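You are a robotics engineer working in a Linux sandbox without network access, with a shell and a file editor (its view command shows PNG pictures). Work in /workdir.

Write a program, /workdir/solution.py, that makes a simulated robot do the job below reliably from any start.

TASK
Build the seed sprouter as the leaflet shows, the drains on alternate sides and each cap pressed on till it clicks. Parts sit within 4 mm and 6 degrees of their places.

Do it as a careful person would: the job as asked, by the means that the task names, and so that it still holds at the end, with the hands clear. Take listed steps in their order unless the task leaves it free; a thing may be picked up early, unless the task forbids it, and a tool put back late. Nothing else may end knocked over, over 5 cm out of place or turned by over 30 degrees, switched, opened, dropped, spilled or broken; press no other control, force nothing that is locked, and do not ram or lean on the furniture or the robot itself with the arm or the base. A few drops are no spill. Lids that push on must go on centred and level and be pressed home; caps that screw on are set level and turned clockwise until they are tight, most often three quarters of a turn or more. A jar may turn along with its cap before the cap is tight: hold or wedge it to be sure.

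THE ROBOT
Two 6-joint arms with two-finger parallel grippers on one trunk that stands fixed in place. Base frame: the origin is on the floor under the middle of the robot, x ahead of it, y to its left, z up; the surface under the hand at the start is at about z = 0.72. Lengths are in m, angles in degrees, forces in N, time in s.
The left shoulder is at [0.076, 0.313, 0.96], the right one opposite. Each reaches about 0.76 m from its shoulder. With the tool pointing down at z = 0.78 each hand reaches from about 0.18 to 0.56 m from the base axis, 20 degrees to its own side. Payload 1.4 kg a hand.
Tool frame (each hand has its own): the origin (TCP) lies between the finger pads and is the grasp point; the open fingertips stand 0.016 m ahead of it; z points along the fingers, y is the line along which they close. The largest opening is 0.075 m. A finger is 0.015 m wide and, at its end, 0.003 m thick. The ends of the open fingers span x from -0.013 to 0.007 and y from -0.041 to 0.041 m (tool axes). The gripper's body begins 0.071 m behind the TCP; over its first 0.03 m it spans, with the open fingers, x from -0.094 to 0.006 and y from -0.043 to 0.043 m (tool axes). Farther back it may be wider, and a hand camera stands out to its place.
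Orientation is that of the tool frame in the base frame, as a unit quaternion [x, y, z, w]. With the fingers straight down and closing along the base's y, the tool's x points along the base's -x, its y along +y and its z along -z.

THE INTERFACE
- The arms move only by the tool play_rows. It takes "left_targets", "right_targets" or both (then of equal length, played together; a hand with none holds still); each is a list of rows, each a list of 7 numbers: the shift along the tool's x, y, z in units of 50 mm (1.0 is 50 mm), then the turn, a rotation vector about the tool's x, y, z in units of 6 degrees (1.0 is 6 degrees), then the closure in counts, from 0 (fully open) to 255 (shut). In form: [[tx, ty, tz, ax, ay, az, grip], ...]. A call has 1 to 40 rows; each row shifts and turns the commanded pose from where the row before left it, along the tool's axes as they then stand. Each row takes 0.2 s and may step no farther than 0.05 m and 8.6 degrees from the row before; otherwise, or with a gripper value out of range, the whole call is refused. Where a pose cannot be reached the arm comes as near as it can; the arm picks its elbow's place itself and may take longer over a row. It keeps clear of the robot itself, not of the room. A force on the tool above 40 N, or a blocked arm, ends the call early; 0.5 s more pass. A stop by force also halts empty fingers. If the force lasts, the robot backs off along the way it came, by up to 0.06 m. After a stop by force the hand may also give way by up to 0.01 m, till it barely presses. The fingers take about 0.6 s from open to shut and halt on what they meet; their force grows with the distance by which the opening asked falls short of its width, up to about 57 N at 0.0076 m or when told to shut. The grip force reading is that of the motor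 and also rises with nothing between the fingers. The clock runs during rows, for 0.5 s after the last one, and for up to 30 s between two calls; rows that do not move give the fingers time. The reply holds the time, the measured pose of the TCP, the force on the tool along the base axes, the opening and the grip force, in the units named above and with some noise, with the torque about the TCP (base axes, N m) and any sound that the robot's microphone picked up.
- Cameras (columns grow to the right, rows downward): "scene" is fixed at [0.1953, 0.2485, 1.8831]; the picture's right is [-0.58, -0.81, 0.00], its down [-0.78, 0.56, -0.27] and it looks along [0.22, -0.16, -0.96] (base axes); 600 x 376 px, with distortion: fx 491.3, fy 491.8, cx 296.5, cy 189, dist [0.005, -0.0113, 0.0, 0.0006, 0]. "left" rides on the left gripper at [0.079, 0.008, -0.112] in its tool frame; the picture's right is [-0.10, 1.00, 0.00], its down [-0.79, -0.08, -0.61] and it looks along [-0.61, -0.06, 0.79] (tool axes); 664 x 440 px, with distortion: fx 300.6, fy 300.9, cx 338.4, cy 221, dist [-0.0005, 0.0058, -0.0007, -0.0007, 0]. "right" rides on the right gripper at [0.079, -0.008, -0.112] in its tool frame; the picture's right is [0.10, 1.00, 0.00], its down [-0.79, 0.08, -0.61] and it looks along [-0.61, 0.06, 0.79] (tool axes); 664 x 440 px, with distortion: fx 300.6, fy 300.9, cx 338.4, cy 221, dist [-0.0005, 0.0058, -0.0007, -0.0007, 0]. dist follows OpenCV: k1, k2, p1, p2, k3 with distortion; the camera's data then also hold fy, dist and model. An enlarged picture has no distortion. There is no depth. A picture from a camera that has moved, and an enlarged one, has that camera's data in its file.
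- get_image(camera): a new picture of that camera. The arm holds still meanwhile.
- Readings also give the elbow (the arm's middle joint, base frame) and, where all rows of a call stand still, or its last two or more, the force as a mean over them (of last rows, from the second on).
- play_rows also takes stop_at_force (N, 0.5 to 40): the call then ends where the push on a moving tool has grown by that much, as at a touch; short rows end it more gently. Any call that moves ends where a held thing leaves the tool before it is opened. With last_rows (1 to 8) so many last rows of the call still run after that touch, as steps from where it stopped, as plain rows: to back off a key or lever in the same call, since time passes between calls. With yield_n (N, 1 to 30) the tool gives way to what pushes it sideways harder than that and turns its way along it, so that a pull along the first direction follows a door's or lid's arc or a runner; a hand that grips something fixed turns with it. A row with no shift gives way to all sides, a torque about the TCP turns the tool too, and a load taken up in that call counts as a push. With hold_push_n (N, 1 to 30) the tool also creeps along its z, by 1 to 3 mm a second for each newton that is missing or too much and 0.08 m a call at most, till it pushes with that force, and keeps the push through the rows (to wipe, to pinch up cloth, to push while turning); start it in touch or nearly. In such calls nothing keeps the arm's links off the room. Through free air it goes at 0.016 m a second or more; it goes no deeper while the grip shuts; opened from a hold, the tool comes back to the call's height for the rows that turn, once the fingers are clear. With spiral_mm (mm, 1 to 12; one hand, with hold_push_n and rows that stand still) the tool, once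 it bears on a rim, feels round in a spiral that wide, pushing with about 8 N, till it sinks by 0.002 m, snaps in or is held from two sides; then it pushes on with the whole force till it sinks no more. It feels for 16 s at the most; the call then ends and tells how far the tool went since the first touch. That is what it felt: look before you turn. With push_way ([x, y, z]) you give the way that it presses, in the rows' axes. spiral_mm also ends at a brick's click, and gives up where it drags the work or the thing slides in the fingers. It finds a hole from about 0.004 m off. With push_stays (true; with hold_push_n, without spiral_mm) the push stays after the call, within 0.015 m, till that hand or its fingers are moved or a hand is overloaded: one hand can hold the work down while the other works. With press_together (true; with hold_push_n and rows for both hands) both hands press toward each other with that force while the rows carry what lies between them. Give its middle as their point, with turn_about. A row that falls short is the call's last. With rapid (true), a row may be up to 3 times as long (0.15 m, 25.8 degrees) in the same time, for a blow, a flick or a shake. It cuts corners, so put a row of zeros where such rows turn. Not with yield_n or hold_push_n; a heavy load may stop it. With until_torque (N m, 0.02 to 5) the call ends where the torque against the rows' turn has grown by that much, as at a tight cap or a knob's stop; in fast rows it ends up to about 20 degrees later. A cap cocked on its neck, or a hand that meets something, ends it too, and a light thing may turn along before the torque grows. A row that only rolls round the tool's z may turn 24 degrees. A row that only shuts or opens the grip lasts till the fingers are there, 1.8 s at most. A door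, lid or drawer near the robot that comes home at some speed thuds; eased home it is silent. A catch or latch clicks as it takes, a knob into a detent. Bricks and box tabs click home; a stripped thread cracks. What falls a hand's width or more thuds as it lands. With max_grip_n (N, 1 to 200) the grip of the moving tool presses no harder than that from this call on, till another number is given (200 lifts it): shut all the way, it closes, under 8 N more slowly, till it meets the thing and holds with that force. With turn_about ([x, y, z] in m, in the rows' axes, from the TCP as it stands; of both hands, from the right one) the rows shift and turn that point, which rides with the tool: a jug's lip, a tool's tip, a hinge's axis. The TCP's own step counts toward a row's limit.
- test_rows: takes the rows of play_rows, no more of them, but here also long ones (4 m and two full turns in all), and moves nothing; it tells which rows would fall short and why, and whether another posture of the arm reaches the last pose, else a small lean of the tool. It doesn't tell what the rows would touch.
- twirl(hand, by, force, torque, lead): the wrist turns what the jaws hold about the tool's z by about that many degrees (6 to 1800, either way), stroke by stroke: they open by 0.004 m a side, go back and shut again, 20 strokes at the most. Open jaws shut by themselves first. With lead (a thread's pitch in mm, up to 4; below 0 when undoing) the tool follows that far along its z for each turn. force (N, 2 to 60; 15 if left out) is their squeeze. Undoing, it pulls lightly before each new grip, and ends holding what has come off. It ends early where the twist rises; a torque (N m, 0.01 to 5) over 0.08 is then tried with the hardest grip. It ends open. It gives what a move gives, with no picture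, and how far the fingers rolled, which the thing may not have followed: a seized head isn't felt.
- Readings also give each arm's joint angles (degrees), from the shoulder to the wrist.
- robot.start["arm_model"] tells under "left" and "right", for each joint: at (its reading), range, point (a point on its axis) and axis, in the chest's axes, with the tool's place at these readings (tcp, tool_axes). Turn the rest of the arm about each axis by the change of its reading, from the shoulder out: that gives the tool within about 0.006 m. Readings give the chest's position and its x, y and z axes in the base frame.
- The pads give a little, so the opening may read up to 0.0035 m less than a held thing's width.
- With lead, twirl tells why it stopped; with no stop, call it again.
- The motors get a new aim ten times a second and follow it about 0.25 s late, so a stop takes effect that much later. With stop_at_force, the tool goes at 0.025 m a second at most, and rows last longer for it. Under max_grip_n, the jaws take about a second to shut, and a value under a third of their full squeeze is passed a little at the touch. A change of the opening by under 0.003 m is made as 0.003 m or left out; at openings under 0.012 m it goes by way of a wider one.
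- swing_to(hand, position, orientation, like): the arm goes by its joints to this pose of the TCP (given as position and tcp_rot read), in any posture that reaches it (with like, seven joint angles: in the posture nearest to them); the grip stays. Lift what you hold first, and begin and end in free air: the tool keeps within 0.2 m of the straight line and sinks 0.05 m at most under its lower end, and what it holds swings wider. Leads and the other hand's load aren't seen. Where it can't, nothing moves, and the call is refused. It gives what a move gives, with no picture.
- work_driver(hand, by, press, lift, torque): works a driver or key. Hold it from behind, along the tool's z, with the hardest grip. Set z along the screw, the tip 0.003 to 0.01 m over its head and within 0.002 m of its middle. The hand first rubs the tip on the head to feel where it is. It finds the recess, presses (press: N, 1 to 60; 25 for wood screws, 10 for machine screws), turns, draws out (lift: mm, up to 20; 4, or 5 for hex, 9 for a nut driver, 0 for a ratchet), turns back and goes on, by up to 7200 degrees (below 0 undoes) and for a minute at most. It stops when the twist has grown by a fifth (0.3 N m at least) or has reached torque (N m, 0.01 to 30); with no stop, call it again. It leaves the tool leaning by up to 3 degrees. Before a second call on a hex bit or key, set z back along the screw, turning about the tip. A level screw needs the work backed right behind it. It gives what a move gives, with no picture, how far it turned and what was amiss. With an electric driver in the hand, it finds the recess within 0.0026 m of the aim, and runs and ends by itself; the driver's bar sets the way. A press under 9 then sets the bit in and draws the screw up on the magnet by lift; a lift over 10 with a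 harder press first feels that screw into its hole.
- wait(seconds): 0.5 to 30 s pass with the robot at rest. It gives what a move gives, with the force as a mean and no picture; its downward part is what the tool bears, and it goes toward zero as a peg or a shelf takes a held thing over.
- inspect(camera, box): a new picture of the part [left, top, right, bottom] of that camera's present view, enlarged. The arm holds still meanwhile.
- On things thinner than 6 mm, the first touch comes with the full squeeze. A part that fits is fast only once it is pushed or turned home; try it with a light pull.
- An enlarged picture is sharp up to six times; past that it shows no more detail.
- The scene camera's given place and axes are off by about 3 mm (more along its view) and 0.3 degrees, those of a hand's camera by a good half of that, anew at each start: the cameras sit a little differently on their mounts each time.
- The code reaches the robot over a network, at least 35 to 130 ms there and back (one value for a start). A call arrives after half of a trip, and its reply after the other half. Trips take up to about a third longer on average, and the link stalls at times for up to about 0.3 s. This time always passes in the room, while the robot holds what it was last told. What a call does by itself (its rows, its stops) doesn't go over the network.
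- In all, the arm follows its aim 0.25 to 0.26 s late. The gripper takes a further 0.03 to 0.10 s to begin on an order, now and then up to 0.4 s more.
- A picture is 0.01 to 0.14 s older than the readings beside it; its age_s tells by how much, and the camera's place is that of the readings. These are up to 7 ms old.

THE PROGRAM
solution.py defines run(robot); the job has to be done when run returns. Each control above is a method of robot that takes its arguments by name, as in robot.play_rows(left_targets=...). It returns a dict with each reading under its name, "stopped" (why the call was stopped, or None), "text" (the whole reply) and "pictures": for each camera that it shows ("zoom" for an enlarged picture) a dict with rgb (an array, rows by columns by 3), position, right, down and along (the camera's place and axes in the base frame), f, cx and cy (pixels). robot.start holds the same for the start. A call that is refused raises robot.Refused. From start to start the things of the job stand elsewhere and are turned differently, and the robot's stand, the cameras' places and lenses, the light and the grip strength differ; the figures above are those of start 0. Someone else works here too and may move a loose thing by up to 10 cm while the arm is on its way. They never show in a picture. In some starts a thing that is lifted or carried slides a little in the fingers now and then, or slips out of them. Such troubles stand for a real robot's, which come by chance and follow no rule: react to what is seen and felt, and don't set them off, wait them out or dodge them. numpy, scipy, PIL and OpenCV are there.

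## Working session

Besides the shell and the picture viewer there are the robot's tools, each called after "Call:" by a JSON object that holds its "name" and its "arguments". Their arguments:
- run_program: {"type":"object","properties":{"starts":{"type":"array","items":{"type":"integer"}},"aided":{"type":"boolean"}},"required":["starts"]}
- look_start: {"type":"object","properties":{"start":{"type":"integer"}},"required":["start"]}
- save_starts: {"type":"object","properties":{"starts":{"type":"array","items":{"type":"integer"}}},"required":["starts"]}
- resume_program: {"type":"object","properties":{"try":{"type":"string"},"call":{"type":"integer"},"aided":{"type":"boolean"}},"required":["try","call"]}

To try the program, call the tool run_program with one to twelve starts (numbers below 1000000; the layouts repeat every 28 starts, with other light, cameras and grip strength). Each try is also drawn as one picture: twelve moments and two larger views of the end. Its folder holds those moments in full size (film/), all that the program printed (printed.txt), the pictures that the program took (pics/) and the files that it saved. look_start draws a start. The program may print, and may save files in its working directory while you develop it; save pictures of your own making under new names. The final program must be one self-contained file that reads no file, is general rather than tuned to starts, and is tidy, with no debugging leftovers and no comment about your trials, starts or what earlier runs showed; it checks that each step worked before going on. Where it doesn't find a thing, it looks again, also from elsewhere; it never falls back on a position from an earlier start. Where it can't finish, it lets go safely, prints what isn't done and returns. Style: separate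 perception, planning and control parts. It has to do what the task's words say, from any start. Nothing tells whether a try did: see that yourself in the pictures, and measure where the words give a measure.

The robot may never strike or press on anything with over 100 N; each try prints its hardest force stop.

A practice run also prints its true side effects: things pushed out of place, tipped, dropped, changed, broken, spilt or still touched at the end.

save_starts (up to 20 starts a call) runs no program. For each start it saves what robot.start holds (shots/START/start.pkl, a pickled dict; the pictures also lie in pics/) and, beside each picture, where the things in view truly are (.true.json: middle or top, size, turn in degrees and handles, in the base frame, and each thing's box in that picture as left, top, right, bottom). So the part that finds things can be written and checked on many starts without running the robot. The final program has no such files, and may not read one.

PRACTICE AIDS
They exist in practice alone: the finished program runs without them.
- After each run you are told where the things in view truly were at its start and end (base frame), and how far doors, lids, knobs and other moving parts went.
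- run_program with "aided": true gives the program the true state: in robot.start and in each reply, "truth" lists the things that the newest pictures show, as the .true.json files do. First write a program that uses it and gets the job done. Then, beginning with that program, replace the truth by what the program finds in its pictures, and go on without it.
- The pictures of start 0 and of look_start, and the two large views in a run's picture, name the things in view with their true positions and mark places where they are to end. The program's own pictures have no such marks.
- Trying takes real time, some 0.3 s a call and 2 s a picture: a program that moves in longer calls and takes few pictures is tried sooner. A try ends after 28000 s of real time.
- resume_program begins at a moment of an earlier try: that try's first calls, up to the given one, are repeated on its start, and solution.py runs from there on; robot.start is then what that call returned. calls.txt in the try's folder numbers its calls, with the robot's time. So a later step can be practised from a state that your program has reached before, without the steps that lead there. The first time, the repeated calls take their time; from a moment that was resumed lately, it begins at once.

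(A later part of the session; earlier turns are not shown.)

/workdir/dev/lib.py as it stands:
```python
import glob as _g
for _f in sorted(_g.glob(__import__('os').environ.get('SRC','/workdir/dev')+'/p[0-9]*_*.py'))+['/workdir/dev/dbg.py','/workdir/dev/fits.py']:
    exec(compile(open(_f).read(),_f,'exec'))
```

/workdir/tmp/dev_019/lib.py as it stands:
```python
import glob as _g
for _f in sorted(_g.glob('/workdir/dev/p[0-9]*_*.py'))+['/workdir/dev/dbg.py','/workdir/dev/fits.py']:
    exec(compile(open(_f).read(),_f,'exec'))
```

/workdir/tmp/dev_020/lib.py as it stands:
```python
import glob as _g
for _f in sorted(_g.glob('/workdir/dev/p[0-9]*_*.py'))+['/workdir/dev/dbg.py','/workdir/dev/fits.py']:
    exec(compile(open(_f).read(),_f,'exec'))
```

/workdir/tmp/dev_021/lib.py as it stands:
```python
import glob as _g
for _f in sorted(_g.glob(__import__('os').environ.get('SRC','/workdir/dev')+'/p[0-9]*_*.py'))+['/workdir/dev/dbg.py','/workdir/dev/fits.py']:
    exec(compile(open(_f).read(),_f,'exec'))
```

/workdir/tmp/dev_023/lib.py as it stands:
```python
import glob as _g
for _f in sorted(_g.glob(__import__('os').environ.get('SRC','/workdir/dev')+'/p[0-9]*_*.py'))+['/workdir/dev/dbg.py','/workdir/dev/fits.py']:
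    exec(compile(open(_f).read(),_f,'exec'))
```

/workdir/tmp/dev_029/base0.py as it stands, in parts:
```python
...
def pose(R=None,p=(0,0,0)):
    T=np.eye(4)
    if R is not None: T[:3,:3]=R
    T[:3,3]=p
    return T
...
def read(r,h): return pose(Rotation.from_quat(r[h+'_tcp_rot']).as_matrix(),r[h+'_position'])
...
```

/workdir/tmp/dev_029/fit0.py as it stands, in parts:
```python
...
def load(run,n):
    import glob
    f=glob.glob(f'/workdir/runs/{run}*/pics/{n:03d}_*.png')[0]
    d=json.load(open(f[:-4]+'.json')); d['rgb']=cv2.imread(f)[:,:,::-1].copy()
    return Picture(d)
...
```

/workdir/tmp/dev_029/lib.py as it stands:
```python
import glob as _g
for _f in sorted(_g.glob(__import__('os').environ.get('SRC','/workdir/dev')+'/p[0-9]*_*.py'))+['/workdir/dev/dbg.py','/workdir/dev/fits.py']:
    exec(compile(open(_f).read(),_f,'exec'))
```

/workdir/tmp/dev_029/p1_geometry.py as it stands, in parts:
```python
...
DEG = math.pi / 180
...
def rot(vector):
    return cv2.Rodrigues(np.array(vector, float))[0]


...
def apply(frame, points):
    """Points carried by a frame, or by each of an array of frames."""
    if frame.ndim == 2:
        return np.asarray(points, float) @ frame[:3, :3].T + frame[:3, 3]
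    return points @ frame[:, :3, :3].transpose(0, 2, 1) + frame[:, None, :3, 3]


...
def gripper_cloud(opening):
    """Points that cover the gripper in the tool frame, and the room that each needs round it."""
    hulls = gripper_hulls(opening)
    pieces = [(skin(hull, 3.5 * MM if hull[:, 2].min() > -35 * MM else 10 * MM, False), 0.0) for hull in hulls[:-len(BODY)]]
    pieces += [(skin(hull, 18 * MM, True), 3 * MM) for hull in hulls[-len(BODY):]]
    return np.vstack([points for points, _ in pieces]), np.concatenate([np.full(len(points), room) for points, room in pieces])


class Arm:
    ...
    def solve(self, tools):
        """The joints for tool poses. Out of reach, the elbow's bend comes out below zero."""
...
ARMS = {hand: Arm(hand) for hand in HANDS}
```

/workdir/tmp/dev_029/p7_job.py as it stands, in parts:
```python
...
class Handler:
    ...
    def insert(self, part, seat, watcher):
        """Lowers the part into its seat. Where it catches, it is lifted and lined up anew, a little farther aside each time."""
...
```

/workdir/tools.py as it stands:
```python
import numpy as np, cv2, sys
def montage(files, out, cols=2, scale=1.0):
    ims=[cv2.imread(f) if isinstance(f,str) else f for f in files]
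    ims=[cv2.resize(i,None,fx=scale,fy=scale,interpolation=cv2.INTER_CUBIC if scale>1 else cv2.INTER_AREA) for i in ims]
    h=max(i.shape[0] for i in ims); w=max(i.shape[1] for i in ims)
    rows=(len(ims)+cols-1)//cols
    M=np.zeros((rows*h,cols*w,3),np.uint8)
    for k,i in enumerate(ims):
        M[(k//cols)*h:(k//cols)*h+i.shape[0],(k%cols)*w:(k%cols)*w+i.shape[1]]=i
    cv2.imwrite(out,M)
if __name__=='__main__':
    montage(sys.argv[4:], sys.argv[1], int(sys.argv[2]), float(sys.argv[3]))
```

```bash
cd /workdir/dev && cat > h3.py <<'E'
from lib import *
import zlib
run=sys.argv[1]
plays,start=pickle.loads(zlib.decompress(open(f'/workdir/runs/{run}/plays.bin','rb').read()))
prev=start
for n,k,r in plays:
    if n in map(int,sys.argv[2:]):
        h='left' if 'left_targets' in k else 'right'
        T=pose(Rotation.from_quat(prev[h+'_tcp_rot']).as_matrix(),prev[h+'_position'])
        for row in k[h+'_targets']:
            T=T@pose(rot(np.array(row[3:6])*6*DEG),np.array(row[:3])*0.05)
            pts=apply(T,gripper_cloud(0.017)[0]); q=ARMS[h].solve(T); i=np.argmax(pts[:,0])
            print(n,np.round(T[:3,3],3),'lean %.0f'%(math.acos(-T[2,2])/DEG),'xmax',np.round(pts[i],3),np.round(q/DEG))
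    prev=r
E
python3 h3.py 030_start92 64 73; python3 - <<'E'
import json,glob
for f in glob.glob('/workdir/shots/8/pics/*.true.json'):
    for t in json.load(open(f))['things']:
        if 'leaflet' in t['name']: print(t)
for f in glob.glob('/workdir/shots/[0-9]*/pics/*.true.json'):
    for t in json.load(open(f))['things']:
        if 'sprouter leaflet' in t['name']: print(f.split('/')[3],t['centre'],t.get('size'),t.get('yaw'),t.get('tilt')); break
E
```

```text
64 [0.3   0.341 0.989] lean 9 xmax [0.391 0.317 1.071] [11. -5. 93. 83.  1. -3.]
64 [0.317 0.343 0.988] lean 10 xmax [0.406 0.318 1.072] [11. -3. 91. 82.  1. -3.]
64 [0.336 0.345 0.987] lean 12 xmax [0.423 0.319 1.072] [10.  0. 88. 80.  1. -3.]
64 [0.36  0.346 0.984] lean 14 xmax [0.444 0.32  1.072] [10.  4. 85. 77.  1. -3.]
64 [0.389 0.348 0.98 ] lean 16 xmax [0.469 0.32  1.071] [ 9.  8. 82. 74.  1. -3.]
64 [0.422 0.349 0.974] lean 19 xmax [0.497 0.319 1.069] [ 9. 13. 78. 71.  1. -3.]
64 [0.459 0.349 0.966] lean 22 xmax [0.529 0.318 1.064] [ 8. 18. 73. 67.  1. -3.]
64 [0.499 0.348 0.955] lean 25 xmax [0.563 0.315 1.057] [ 7. 24. 68. 63.  1. -4.]
64 [0.54  0.346 0.942] lean 28 xmax [0.597 0.311 1.046] [ 6. 31. 63. 59.  1. -4.]
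64 [0.579 0.342 0.926] lean 32 xmax [0.63  0.316 1.027] [ 5. 37. 57. 54.  1. -4.]
64 [0.616 0.336 0.908] lean 36 xmax [0.66  0.309 1.012] [ 4. 44. 51. 49.  1. -4.]
64 [0.649 0.329 0.889] lean 39 xmax [0.686 0.301 0.995] [ 3. 50. 46. 45.  1. -4.]
64 [0.676 0.322 0.871] lean 42 xmax [0.707 0.294 0.979] [ 3. 56. 41. 41.  1. -4.]
64 [0.698 0.315 0.854] lean 45 xmax [0.724 0.286 0.963] [ 2. 61. 37. 38.  1. -4.]
64 [0.716 0.308 0.839] lean 47 xmax [0.736 0.279 0.949] [ 1. 65. 33. 34.  1. -4.]
64 [0.729 0.303 0.825] lean 49 xmax [0.745 0.273 0.936] [ 1. 69. 30. 32.  1. -4.]
64 [0.74  0.297 0.814] lean 51 xmax [0.755 0.286 0.808] [ 0. 72. 27. 30.  1. -4.]
64 [0.748 0.292 0.803] lean 53 xmax [0.764 0.281 0.797] [-0. 75. 25. 27.  1. -4.]
73 [0.748 0.276 0.804] lean 53 xmax [0.763 0.265 0.799] [-2. 75. 26. 27.  0. -5.]
73 [0.745 0.261 0.805] lean 53 xmax [0.76  0.249 0.799] [-3. 74. 27. 26. -0. -5.]
73 [0.741 0.243 0.805] lean 53 xmax [0.757 0.254 0.797] [-5. 73. 29. 25. -1. -6.]
73 [0.736 0.222 0.805] lean 53 xmax [0.752 0.233 0.797] [-7. 72. 32. 24. -2. -6.]
73 [0.729 0.198 0.805] lean 53 xmax [0.745 0.208 0.798] [-9. 70. 34. 23. -2. -7.]
73 [0.719 0.17  0.805] lean 52 xmax [0.735 0.18  0.798] [-12.  69.  37.  22.  -3.  -8.]
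73 [0.706 0.138 0.805] lean 52 xmax [0.722 0.148 0.798] [-15.  67.  41.  20.  -5.  -9.]
73 [0.689 0.105 0.806] lean 52 xmax [0.706 0.114 0.798] [-18.  65.  45.  18.  -6. -10.]
73 [0.668 0.071 0.806] lean 52 xmax [0.685 0.079 0.798] [-22.  62.  49.  16.  -8. -11.]
73 [0.643 0.036 0.806] lean 52 xmax [0.661 0.079 0.913] [-26.  60.  54.  14.  -9. -12.]
73 [0.615 0.004 0.806] lean 52 xmax [0.634 0.046 0.913] [-30.  58.  59.  12. -11. -13.]
73 [ 0.584 -0.025  0.806] lean 52 xmax [0.605 0.016 0.913] [-34.  55.  64.  10. -12. -15.]
73 [ 0.553 -0.05   0.807] lean 52 xmax [ 0.575 -0.011  0.913] [-38.  53.  68.   8. -14. -16.]
73 [ 0.521 -0.071  0.807] lean 52 xmax [ 0.545 -0.021  0.918] [-42.  50.  73.   6. -15. -17.]
73 [ 0.492 -0.087  0.807] lean 52 xmax [ 0.517 -0.038  0.918] [-45.  48.  77.   5. -17. -18.]
73 [ 0.465 -0.1    0.807] lean 52 xmax [ 0.491 -0.051  0.919] [-48.  46.  81.   3. -18. -19.]
73 [ 0.441 -0.109  0.807] lean 53 xmax [ 0.468 -0.061  0.919] [-51.  45.  84.   2. -19. -20.]
73 [ 0.421 -0.116  0.807] lean 53 xmax [ 0.448 -0.068  0.919] [-53.  43.  86.   0. -20. -20.]
73 [ 0.403 -0.12   0.807] lean 53 xmax [ 0.431 -0.073  0.919] [-55.  42.  89.  -1. -21. -21.]
73 [ 0.388 -0.124  0.807] lean 53 xmax [ 0.417 -0.077  0.919] [-57.  41.  91.  -1. -21. -21.]
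73 [ 0.373 -0.126  0.807] lean 53 xmax [ 0.403 -0.08   0.919] [-59.  40.  93.  -2. -22. -22.]
```

```bash
cd /workdir && python3 - <<'E'
import cv2,sys
sys.path.insert(0,'/workdir')
from tools import montage
r='runs/030_start92/'
ims=[cv2.resize(cv2.imread(r+f),(640,420)) for f in ('film/01_32s.png','film/02_77s.png')]
montage(ims,'tmp/a.png',2)
E
```

```text
(no output)
```

View /workdir/tmp/a.png

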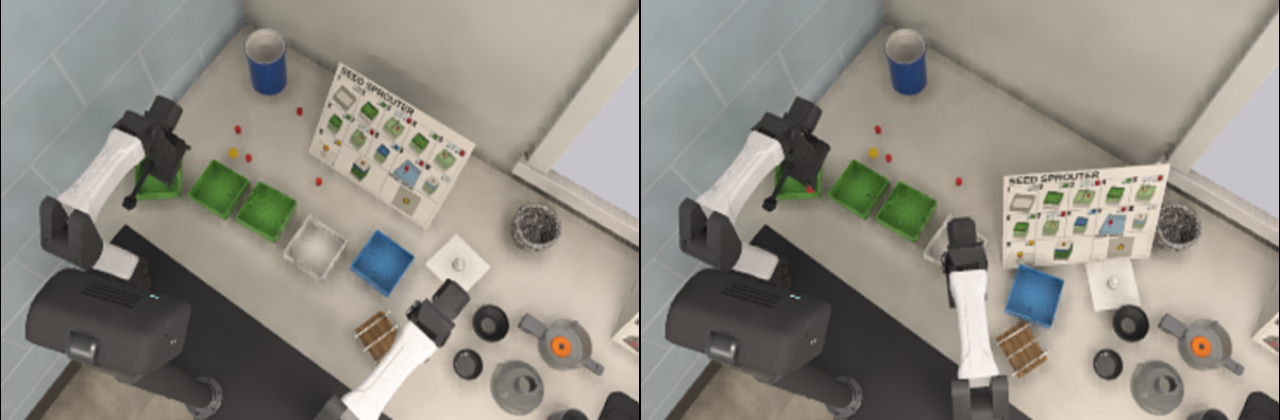

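```bash
cd /workdir && wc -l dev/p*.py && ls runs | tail -20
```

```text
   504 dev/p1_geometry.py
   250 dev/p2_fit.py
   164 dev/p3_find.py
   465 dev/p4_world.py
   449 dev/p5_plan.py
   113 dev/p6_motion.py
   522 dev/p7_job.py
     6 dev/pv.py
  2473 total
027_start51
027_start52
027_start53
028_start15
028_start24
028_start8
029_start71
029_start80
030_start68
030_start70
030_start72
030_start73
030_start74
030_start75
030_start77
030_start79
030_start88
030_start89
030_start92
030_start93
```

```bash
cd /workdir && cat dev/p5_plan.py
```

```text
# ======================================================================================
# Planning
# ======================================================================================

PICK_HEIGHTS = np.array([0, 30, 70]) * MM
DEAREST = 14.0
# Leans and rolls at which the shut fingertips bear on a level face with their rubber, or hook over a cap's far edge.
DRAG_STANCES = {shape: list(itertools.product(leans, rolls)) for shapes, leans, rolls in (
    ((LID, FLAT_DIVIDER), (30, 38, 45, 52), (-110, -90, 90, 110)), (CAPS, (54, 58, 62, 66, 70), (-90, 90))) for shape in shapes}
# Grasps that cost this much hold by the very tips, and serve only to bring a part nearer or to turn it up.
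FRAIL = 5.0
# Tilts (degrees) at which a toppled cap may be set down: it rights itself from the first ones, and lies after the others.
CAP_TILTS = (0, 14, 28, 90, 115, 180)


def raised(frame, heights):
    """The frame, or array of frames, at each of these heights over its place."""
    return np.stack([shifted(frame, height * UP) for height in heights])


def pads_at(point, heading, lean):
    """The tool pose that has the middle of the pads at this point (mm and degrees)."""
    return tool_pose(np.array(point) * MM, heading * DEG, lean * DEG) @ pose(None, -PADS)


def catches(tools, opening, bodies):
    """Whether, at each of these poses, one of the bodies lies between the fingers."""
    jaws = np.array([(0, y, z * MM) for y in np.arange(-opening / 2, opening / 2, 2 * MM) for z in (0, 8, 15)])
    return gaps(apply(tools, jaws), bodies, table=False).min(-1) < 0


def tips_at(point, heading, lean, roll):
    """The tool pose that has the lowest place of the shut fingertips at this point (lean and roll in degrees)."""
    tool = tool_pose(point, heading, lean * DEG) @ pose(rot_z(roll * DEG))
    heights = FINGERTIPS @ tool[2, :3]
    return tool @ pose(None, -FINGERTIPS[heights < heights.min() + 1.5 * MM].mean(0))


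def drag_spots(part, way):
    """Where the fingertips may bear on a part to draw it this way, the best place first."""
    middle, outline = apply(part.frame, part.shape.middle), apply(part.frame, part.shape.points)
    top = np.r_[middle[:2], outline[:, 2].max()]
    if part.shape in CAPS:
        return [top - MM * UP - (((middle - outline) @ way).max() + beyond * MM) * way for beyond in (1.5, -1.5, -4.5)]
    if part.shape is LID:
        corners = apply(part.frame, [(x * 46 * MM, y * 46 * MM, FLOOR * MM) for x in (-1, 1) for y in (-1, 1)])
        return [corners[np.argmax(corners @ way)]]
    return [top - 4 * MM * way]


class Grasps:
    """The ways to hold a shape. Tools holds poses in the part's frame, by grasp and by turn of symmetry."""

    def __init__(self, shape, width, ways):
        self.width = width * MM
        self.approach, self.release = self.width + 15 * MM, max(self.width + 8 * MM, 14 * MM)
        self.turns = np.array([pose(rot_z(turn)) for turn in np.arange(0, 359 * DEG, shape.period or 15 * DEG)])
        self.tools = self.turns[None] @ np.array([tool for tool, _ in ways])[:, None]
        self.costs = np.array([cost for _, cost in ways])


@functools.lru_cache(maxsize=None)
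def grasps_of(shape):
    leans = (0, 10, 20, 30, 38, 45, 49, 52, 55)
    if shape in TRAYS:
        stances = ((0, 30), (10, 30), (20, 30), (30, 30), (36, 31), (40, 33), (43, 35), (47, 35))
        return Grasps(shape, 3, [(pose(rot_z(side * DEG)) @ pads_at((offset, 63.5, height), heading, lean),
                                  (lean / 40) ** 2 + (offset / 45) ** 2)
                                 for side in (0, 90, 180, 270) for heading in (0, 180)
                                 for offset in (-45, -38, -22, 0, 22, 38, 45) for lean, height in stances])
    if shape is DIVIDER:
        return Grasps(shape, 3, [(pads_at((0, offset, 17), 90, lean), (lean / 35) ** 2 + (offset / 25) ** 2)
                                 for offset in range(-33, 34, 11) for lean in leans])
    if shape is FLAT_DIVIDER:
        return Grasps(shape, 22, [(tips_at((0, offset * MM, 3 * MM), 90 * DEG, lean, 0), (lean / 25) ** 2 + ((abs(offset) - 36) / 25) ** 2)
                                  for offset in range(-48, 49, 12) for lean in leans[:5]])
    if shape is LID:
        return Grasps(shape, 32, [(pads_at((0, 0, 24.5), heading, lean), (lean / 45) ** 2)
                                  for heading in range(0, 90, 10) for lean in leans + (58,)])
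    height = 15 if shape is SIPHON_CAP else 13
    ways = [(pads_at((0, 0, height), 0, lean), (lean / 30) ** 2) for lean in leans]
    ways += [(pads_at((-short, 0, height + 1), 0, lean), FRAIL + short / 3) for short in (2.5, 5) for lean in (53, 55, 56.5)]
    ways += [(tool_pose(shape.middle, 0, lean * DEG) @ pose(None, (0, 0, -11.5 * MM)), FRAIL + 2) for lean in range(-180, 180, 10)]
    return Grasps(shape, shape.size[0] / MM, ways)


class Seat:
    """Where a part is to go: a pose on a base part, or on the table when there is no base.

    Gates are the heights over the seat just before the part meets an edge that it has to pass, from
    the top down. At the entry's height it is free.
    """

    def __init__(self, base, offset, gates, entry):
        self.base, self.offset, self.gates, self.entry = base, offset, gates, entry
        self.heights = np.array([0.0, gates[-1], entry, max(entry, 45 * MM)])

    @property
    def frame(self):
        return self.base.frame @ self.offset if self.base else self.offset

    def moved(self, change):
        return Seat(self.base, self.offset @ change, self.gates, self.entry)


def table_seat(frame):
    return Seat(None, frame, [6 * MM], PICK_HEIGHTS[-1])


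def seat_on(base, shape, side):
    """The seat of a shape on this base. For a tray, side is the bearing of its drain in degrees."""
    if shape is DIVIDER:
        return Seat(base, upright(0, 0, FLOOR * MM), [35 * MM, 25.5 * MM], 60 * MM)
    if shape is SIPHON_CAP:
        return Seat(base, upright(DRAIN * MM, 0, FLOOR * MM), [16 * MM], 55 * MM)
    if shape is VENT_CAP:
        return Seat(base, upright(0, 0, 30 * MM), [13.5 * MM], 38 * MM)
    turn = 0 if side is None else 90 * round(wrap(side * DEG - yaw_of(base.frame)) / (90 * DEG))
    return Seat(base, upright(0, 0, base.shape.size[2] - FOOT * MM, turn * DEG), [11 * MM], 35 * MM)


class Source:
    """Where a part can be had: a known part itself, or a divider at an offset from it. The rest is what stays behind."""

    def __init__(self, part, offset=None, rest=None):
        self.part, self.rest = part, rest
        self.shape, self.offset = (part.shape, pose()) if offset is None else (DIVIDER, offset)


class Carry:
    """One hand takes a part with a grasp (the tool in the part's frame) and brings it to a seat."""

    def __init__(self, cost, hand, grasp, seat):
        self.cost, self.hand, self.grasp, self.seat = cost, hand, grasp, seat


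class Planner:
    """Chooses grasps, lookouts and routes. It keeps the arms over the ground that the parts stood on."""

    def __init__(self, world):
        self.world = world
        self.ground = np.array([(x, y) for x in (-0.2, 0.3) for y in (-0.45, 0.45)])
        self.fence = None
        self.reconsider(0)

    def reconsider(self, setbacks):
        """After setbacks, postures get extra costs at random, so that other ones are tried."""
        self.setbacks, self.whim = setbacks, np.random.default_rng(setbacks).normal(0, 2, 6)

    def mark_ground(self):
        """Adds the parts' present places to the ground that is known to be free of tall things."""
        self.ground = np.vstack([self.ground] + [apply(part.frame, part.shape.corners)[:, :2] for part in self.world.loose()])
        self.fence = ConvexHull(self.ground).equations

    def overhang(self, points):
        """How far beyond the known ground the points are."""
        if self.fence is None:
            return np.zeros(points.shape[:-1])
        return (points[..., :2] @ self.fence[:, :2].T + self.fence[:, 2]).max(-1)

    def cloud(self, hand, joints, opening, load=None, stride=1):
        """For each posture the points that cover arm, gripper and load, and the room each needs."""
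        points, room = (values[::stride] for values in gripper_cloud(round(opening, 3)))
        if load:
            outline = apply(load.frame, load.shape.points[load.shape.kinds != RING][::3])
            points, room = np.vstack([points, outline]), np.r_[room, np.zeros(len(outline))]
        balls, points = self.world.links_at(hand, joints), apply(self.world.tools_at(hand, joints), points)
        return np.concatenate([points, balls], 1), np.r_[room, np.full(balls.shape[1], LINK_RADIUS)]

    def arm_gaps(self, hand, joints):
        """A function that gives the distance of points from this arm in any of these postures."""
        points, room = self.cloud(hand, joints, self.world.opening[hand], self.world.held(hand), stride=3)
        trees = [(cKDTree(points[:, chosen].reshape(-1, 3)), radius)
                 for chosen, radius in ((room < LINK_RADIUS, 8 * MM), (room >= LINK_RADIUS, 1.4 * LINK_RADIUS))]
        return lambda places: np.min([tree.query(places, distance_upper_bound=0.22)[0] - radius for tree, radius in trees], 0)

    def clearance(self, hand):
        """How far the arm and its load are from the table and the parts."""
        world, load = self.world, self.world.held(hand)
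        points, room = self.cloud(hand, world.joints(hand)[None], world.opening[hand], load, stride=3)
        return (gaps(points, world.bodies(without=[load])) - room).min()

    def strain(self, hand, tools, heights=(0.0,)):
        """The cost of the postures for each tool pose raised by these heights; infinite out of reach."""
        joints = self.world.joints_for(hand, raised(tools, heights))
        slack = ARMS[hand].slack(joints).min(0) / DEG
        cost = 2 * np.maximum(1 - slack / 22, 0) ** 2 + (joints[0, ..., 5] / 2.2) ** 2 + (joints[0, ..., 4] / 1.2) ** 2
        cost += 0.4 * min(self.setbacks, 3) * (1 + np.sin(joints[0] @ self.whim))
        return np.where(slack > 2, cost, np.inf)

    def risk(self, hand, tool, heights, opening, bodies, least=1.2 * MM):
        """The cost of how near the hand comes to things on its way straight down to this pose. It may graze the table."""
        points, room = self.cloud(hand, self.world.joints_for(hand, raised(tool, heights)), opening)
        gap, floor = (gaps(points, bodies + [(STAND, pose())], table=False) - room).min(), (points[..., 2] - room).min() - TABLE
        beyond = max((self.overhang(points) + room).max() - 10 * MM, 0)
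        if gap < least or floor < -MM or beyond > 70 * MM:
            return np.inf
        return 4 * math.exp(-min(gap, floor) / (3 * MM)) + (beyond / (30 * MM)) ** 2

    def _safest(self, hand, tools, strains, heights, opening, bodies, bound):
        """Of these tool poses the one of least strain and risk, as cost and index."""
        best = (np.inf, None)
        for index in np.argsort(strains):
            if strains[index] >= min(bound, best[0]):
                break
            best = min(best, (strains[index] + self.risk(hand, tools[index], heights, opening, bodies), index), key=lambda pair: pair[0])
        return best

    def carry(self, shape, start, seat, bodies, bound=np.inf, hands=HANDS):
        """The best single carry from start to the seat, or None. Bodies are the other parts."""
        grasps, best = grasps_of(shape), None
        picks, places = start @ grasps.tools, seat.frame @ grasps.tools
        for hand in hands:
            taking, leaving = self.strain(hand, picks, PICK_HEIGHTS), self.strain(hand, places, seat.heights)
            least = np.where(bool(seat.base) & (grasps.costs >= FRAIL), np.inf, grasps.costs + taking.min(1) + leaving.min(1))
            for way in np.argsort(least):
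                if least[way] >= bound:
                    break
                cost, pick = self._safest(hand, picks[way], np.where(catches(picks[way], grasps.approach, bodies), np.inf, taking[way]),
                                          PICK_HEIGHTS, grasps.approach, bodies + [(shape, start)], bound - least[way] + taking[way].min())
                if pick is None or cost == np.inf:
                    continue
                cost += grasps.costs[way]
                more, place = self._safest(hand, places[way], leaving[way], seat.heights, grasps.release,
                                           bodies + [(shape, seat.frame)], bound - cost)
                if cost + more < bound:
                    bound = cost + more
                    best = Carry(bound, hand, grasps.tools[way, pick], seat.moved(grasps.turns[place] @ grasps.turns[pick].T))
        return best

    def placing(self, part, seats):
        """Of these seats, turned in any way that suits the held part, the one that its hand reaches best; or None."""
        grasps, bodies = grasps_of(part.shape), self.world.bodies(without=[part])
        seats = [seat.moved(turn) for seat in seats for turn in grasps.turns]
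        tools = [seat.frame @ inverse(part.frame) for seat in seats]
        strains = [self.strain(part.hand, tool, seat.heights) for seat, tool in zip(seats, tools)]
        best, bound = None, np.inf
        for index in np.argsort(strains):
            if strains[index] >= bound:
                break
            cost = strains[index] + self.risk(part.hand, tools[index], seats[index].heights, grasps.release, bodies, -2 * MM)
            if cost < bound:
                best, bound = seats[index], cost
        return best

    def rests(self, shape, near, bodies, tilt=0):
        """Seats on free places of the table. A tilt (degrees) is toward an arm or away from it."""
        seats = []
        for x, y, _ in self.free_spots(shape, near, bodies):
            bearing = math.atan2(y - math.copysign(ARMS["left"].base[1], y), x - ARMS["left"].base[0])
            for yaw in (bearing, bearing + math.pi) if tilt else np.arange(0, shape.period or DEG, 45 * DEG):
                seats.append(table_seat(rested(shape, rot_z(yaw) @ rot_y(tilt * DEG), (x, y, TABLE))))
        return seats

    def resting(self, part):
        """The best place on the table for a held part, as upright as it can be; or None."""
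        bodies, near = self.world.bodies(without=[part]), self.world.frame(part)[:3, 3]
        seats = (self.placing(part, self.rests(part.shape, near, bodies, tilt)) for tilt in CAP_TILTS if part.shape in CAPS or not tilt)
        return next(filter(None, seats), None)

    def free_spots(self, shape, near, bodies):
        """A few places on the table, well within reach, with room for the part whichever way it is turned."""
        grid = np.array([(x, y, TABLE + 15 * MM) for x in np.arange(0.28, 0.64, 0.02) for y in np.arange(-0.4, 0.56, 0.02)])
        radius = length(shape.size[:2]) / 2
        room = np.min([other.distance(apply(inverse(frame), grid)) - (45 * MM if other in (DISH, *CAPS) else 30 * MM)
                       for other, frame in bodies], 0)
        grid = grid[(room > radius - 15 * MM * (shape not in CAPS)) & (self.overhang(grid) < -radius)]
        reach = np.min([np.linalg.norm(grid[:, :2] - arm.base[:2], axis=1) for arm in ARMS.values()], 0)
        spots = []
        for spot in grid[np.argsort(np.abs(reach - 0.38) + 0.2 * np.linalg.norm(grid - near, axis=1))]:
            if len(spots) < 4 and all(length(spot - other) > 0.09 for other in spots):
                spots.append(spot)
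        return spots

    def relay(self, shape, start, seat, bodies, bound=np.inf):
        """The first carry of the best way that sets the part down on the table once, or None."""
        best, detour = None, 2.5
        for rest in self.rests(shape, start[:3, 3], bodies):
            second = self.carry(shape, rest.frame, seat, bodies, bound - detour)
            first = second and self.carry(shape, start, rest, bodies, bound - detour - second.cost)
            if first:
                first.cost = bound = first.cost + second.cost + detour
                best = first
        return best

    def sources(self, shape):
        """Where a part of this shape can be had. One that was left badly seated on the stack comes first."""
        found = [Source(part) for part in self.world.loose(shape)]
        if shape is DIVIDER and not found:
            found = [Source(part, upright(slot * MM, 0, 8 * MM), holder_shape(tuple(other for other in part.shape.slots if other != slot)))
                     for part in self.world.loose() if part.shape in HOLDERS for slot in part.shape.slots]
        return [source for source in found if source.part.frame[2, 3] > TABLE + 25 * MM] or found

    def fetch(self, shape, seat):
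        """The best source for the seat, and the carry that takes the part there or to a halfway rest; or twice None."""
        for part in self.world.loose(FLAT_DIVIDER) if shape is DIVIDER else ():
            if carry := self.rescue(part, []):
                return Source(part), carry
        best, bound = (None, None), DEAREST
        for plan in (self.carry,) if shape is DIVIDER else (self.carry, self.relay):
            for source in self.sources(shape):
                bodies = self.world.bodies(without=[source.part]) + [(source.rest, source.part.frame)] * bool(source.rest)
                carry = plan(shape, source.part.frame @ source.offset, seat, bodies, bound)
                if carry:
                    best, bound = (source, carry), carry.cost
        return best

    def within_reach(self, shape, frame, bodies):
        """Whether a hand could take a part that stands there, among these bodies."""
        grasps = grasps_of(shape)
        picks = (frame @ grasps.tools[grasps.costs < FRAIL]).reshape(-1, 4, 4)
        bodies = bodies + [(shape, frame)]
        for hand in HANDS:
            strains = self.strain(hand, picks, PICK_HEIGHTS)
            if any(self.risk(hand, picks[index], PICK_HEIGHTS, grasps.approach, bodies) < 3
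                   for index in np.argsort(strains)[:np.isfinite(strains).sum()]):
                return True
        return False

    def rescue(self, part, later, shunned=()):
        """The best carry of the part to a place on the table where the later bodies won't bar it, clear of the shunned ones; or None."""
        bodies, best = self.world.bodies(without=[part]), None
        for tilt in CAP_TILTS[:-1] if toppled(part.frame) else (0,):
            for rest in () if best else self.rests(part.shape, part.frame[:3, 3], bodies + list(shunned), tilt):
                if self.within_reach(part.shape, levelled(rest.frame, TABLE), later):
                    best = self.carry(part.shape, part.frame, rest, bodies, best.cost if best else DEAREST + 2 * FRAIL) or best
        return best

    def meeting(self, part, seat):
        """How a divider that is held by its edges gets into the other hand by its faces, and so to the seat.

        Gives the pose of the giving tool, and the source and the carry of the taking one; or None.
        """
        world, giver, taker = self.world, part.hand, other_hand(part.hand)
        offers = [(upright(x, y, z, yaw * DEG), edge) for x in (0.3, 0.38, 0.46) for y in (-0.1, 0.0, 0.1) for z in (0.9, 0.97)
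                  for yaw in range(0, 360, 30) for edge in ON_EDGE]
        tools = np.array([frame @ inverse(part.frame @ edge) for frame, edge in offers])
        strains, bodies = self.strain(giver, tools), world.bodies(without=[part])
        best, bound = None, DEAREST
        for index in np.argsort(strains)[:60]:
            (frame, edge), tool = offers[index], tools[index]
            cost = strains[index] + self.risk(giver, tool, (0.0,), world.opening[giver], bodies, 30 * MM)
            carry = cost < bound and self.carry(DIVIDER, frame, seat, bodies + [gripper_body(tool, world.opening[giver])], bound - cost, [taker])
            if carry:
                points, room = self.cloud(taker, world.joints_for(taker, raised(frame @ carry.grasp, PICK_HEIGHTS)), 0.0, stride=4)
                between = self.arm_gaps(giver, world.joints_for(giver, tool[None]))(points) - 1.4 * room
                cost += carry.cost + 6 * max(1 - between[:, room > 0].min() / (60 * MM), 0) ** 2
                if cost < bound:
                    best, bound = (tool, Source(part, edge), carry), cost
        return best

    def drag(self, part, later):
        """The best way to draw a part within reach by pressing on it with the fingertips, as a carry; or None."""
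        bodies, best, bound = self.world.bodies(without=[part]), None, DEAREST
        outline = apply(part.frame, part.shape.points)
        for hand, aside, distance in itertools.product(HANDS, (0, -25, 25, -50, 50), (45 * MM, 70 * MM, 95 * MM)):
            bearing = math.atan2(*(part.frame[:3, 3] - ARMS[hand].base)[1::-1])
            way = -rot_z(bearing + aside * DEG)[:, 0]
            room = gaps(outline + np.linspace(0.2, 1.1, 10)[:, None, None] * distance * way, bodies, table=False).min()
            stances = list(itertools.product(enumerate(drag_spots(part, way)), DRAG_STANCES[part.shape]))
            tools = np.array([tips_at(spot, bearing, lean, roll) for (_, spot), (lean, roll) in stances])
            costs = self.strain(hand, tools, PICK_HEIGHTS) + [2.5 * rank + (lean / 40) ** 2 for (rank, _), (lean, _) in stances]
            costs += (aside / 40) ** 2 + distance / (50 * MM) + 4 * math.exp(-room / (10 * MM))
            if room > min(4 * MM, gaps(outline, bodies, table=False).min()) and costs.min() < bound \
                    and self.within_reach(part.shape, levelled(shifted(part.frame, (distance - 10 * MM) * way), TABLE), later):
                for tool, cost in zip(tools[costs < bound], costs[costs < bound]):
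                    cost += max(self.risk(hand, shifted(tool, share * distance * way), PICK_HEIGHTS, 0.0, bodies) for share in (0, 0.5, 1))
                    if cost < bound:
                        best, bound = Carry(cost, hand, inverse(part.frame) @ tool, table_seat(shifted(part.frame, distance * way))), cost
        return best

    def lookout(self, hand, part, seat):
        """A pose from which this hand's camera watches the other hand bring the part to its seat, or None."""
        world, worker = self.world, part.hand
        frames = raised(seat.frame, seat.heights)
        tools = frames @ inverse(part.frame)
        apart = self.arm_gaps(worker, np.vstack([world.joints_for(worker, tools), world.joints(worker)]))
        target = frames[1, :3, 3] + part.shape.middle / 2
        bearing = math.atan2(*(target - ARMS[hand].base)[1::-1])
        along = (tools[1] @ world.mount(worker))[:3, 3] - target
        along = math.atan2(along[1], along[0])
        poses, costs = [], []
        for side, slope, distance, turn, above in itertools.product(range(-75, 76, 15), (32, 42, 52, 62), (0.23, 0.28, 0.33, 0.39),
                                                                    (-26, 0, 26), (10, 22)):
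            heading = bearing + side * DEG
            tool = tool_pose(target, heading + turn * DEG, (52 - slope + above) * DEG)
            sight = rot_z(heading) @ rot_y(slope * DEG)[:, 0]
            poses.append(shifted(tool, -distance * sight - tool[:3, :3] @ world.mount(hand)[:3, 3]))
            costs.append(8 * (distance - 0.23) + ((slope - 46) / 22) ** 2 + math.cos(heading - along) ** 2 * (part.shape not in TRAYS))
        poses = np.array(poses)
        costs = np.array(costs) + self.strain(hand, poses)
        bodies, best, bound = world.bodies(without=[part]), None, np.inf
        for index in np.argsort(costs):
            if costs[index] >= bound:
                break
            points, room = self.cloud(hand, world.joints_for(hand, poses[index][None]), 0.0, stride=4)
            between = (apart(points) - 1.4 * room).min()
            if between < 18 * MM or (self.overhang(points) + room).max() > 30 * MM \
                    or (gaps(points, bodies + [(STAND, pose())]) - room).min() < 35 * MM:
                continue
            view = world.mask(world.lens[hand].moved(poses[index] @ world.mount(hand)), {hand: poses[index], worker: tools[1]})
            cost = costs[index] + 4 * (1 - shown_share(view, part.shape, frames[1], bodies))
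            cost += 3 * (1 - shown_share(view, seat.base.shape, seat.base.frame))
            if part.shape in CAPS:
                cost += 2.5 * max(1 - shown_share(view, DISH, world.dish().frame, bodies) / 0.3, 0)
            cost += (3 + 3 * self.setbacks) * max(1 - between / (70 * MM), 0) ** 2
            if cost < bound and self.route(hand, poses[index]) is not None:
                best, bound = poses[index], cost
        return best

    def route(self, hand, tool):
        """Readings that lead the tool, with what it holds, through free air to this pose; or None."""
        world, arm, other = self.world, ARMS[hand], other_hand(hand)
        load, start, goal = world.held(hand), world.joints(hand), world.joints_for(hand, tool)
        bodies = world.bodies(without=[load, world.held(other)]) + [(STAND, pose())]
        apart = self.arm_gaps(other, world.joints(other)[None])

        def leg(first, last):
            return np.linspace(first, last, 2 + int(np.abs(last - first).max() / (3 * DEG)))

        def measure(joints):
            points, room = self.cloud(hand, joints, world.opening[hand], load, stride=4)
            gap = np.minimum(gaps(points, bodies), apart(points) - 5 * MM) - room
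            return gap.min(), (self.overhang(points) + room).max()

        def lack(first, last):
            gap, beyond = measure(leg(first, last))
            return max(least - gap, 0.3 * (beyond - most), 0.0)

        def detours(joints):
            vias = [joints] + [np.clip(joints + np.array([0, back, fold, -back - fold, 0, 0]) * DEG, arm.LOW + 3 * DEG, arm.HIGH - 3 * DEG)
                               for back in (-7, -15, -26, -40, -58) for fold in (-15, 0, 15, 35)]
            return [(via, lack(joints, via)) for via in vias]

        if measure(goal[None])[0] < 0:
            return None
        ends = measure(np.stack([start, goal]))
        least, most = min(25 * MM, ends[0] - 2 * MM), max(ends[1], 0) + 12 * MM
        best, bound = None, 1.0 + (least - min(6 * MM, least)) / (5 * MM) * 3
        ways = [(length(a - start) + length(b - a) + length(goal - b) - length(goal - start), max(lack_a, lack_b), a, b)
                for (a, lack_a), (b, lack_b) in itertools.product(detours(start), detours(goal))] if lack(start, goal) else [(0, 0, start, goal)]
        bound += 2
        for extra, lacking, a, b in sorted(ways, key=lambda way: way[0] + 600 * way[1]):
            if extra + 600 * lacking >= bound:
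                break
            cost = extra + 600 * max(lacking, lack(a, b))
            if cost < bound:
                best, bound = np.vstack([leg(start, a), leg(a, b), leg(b, goal)]), cost
        return None if best is None else arm.chain(best)[0]
```

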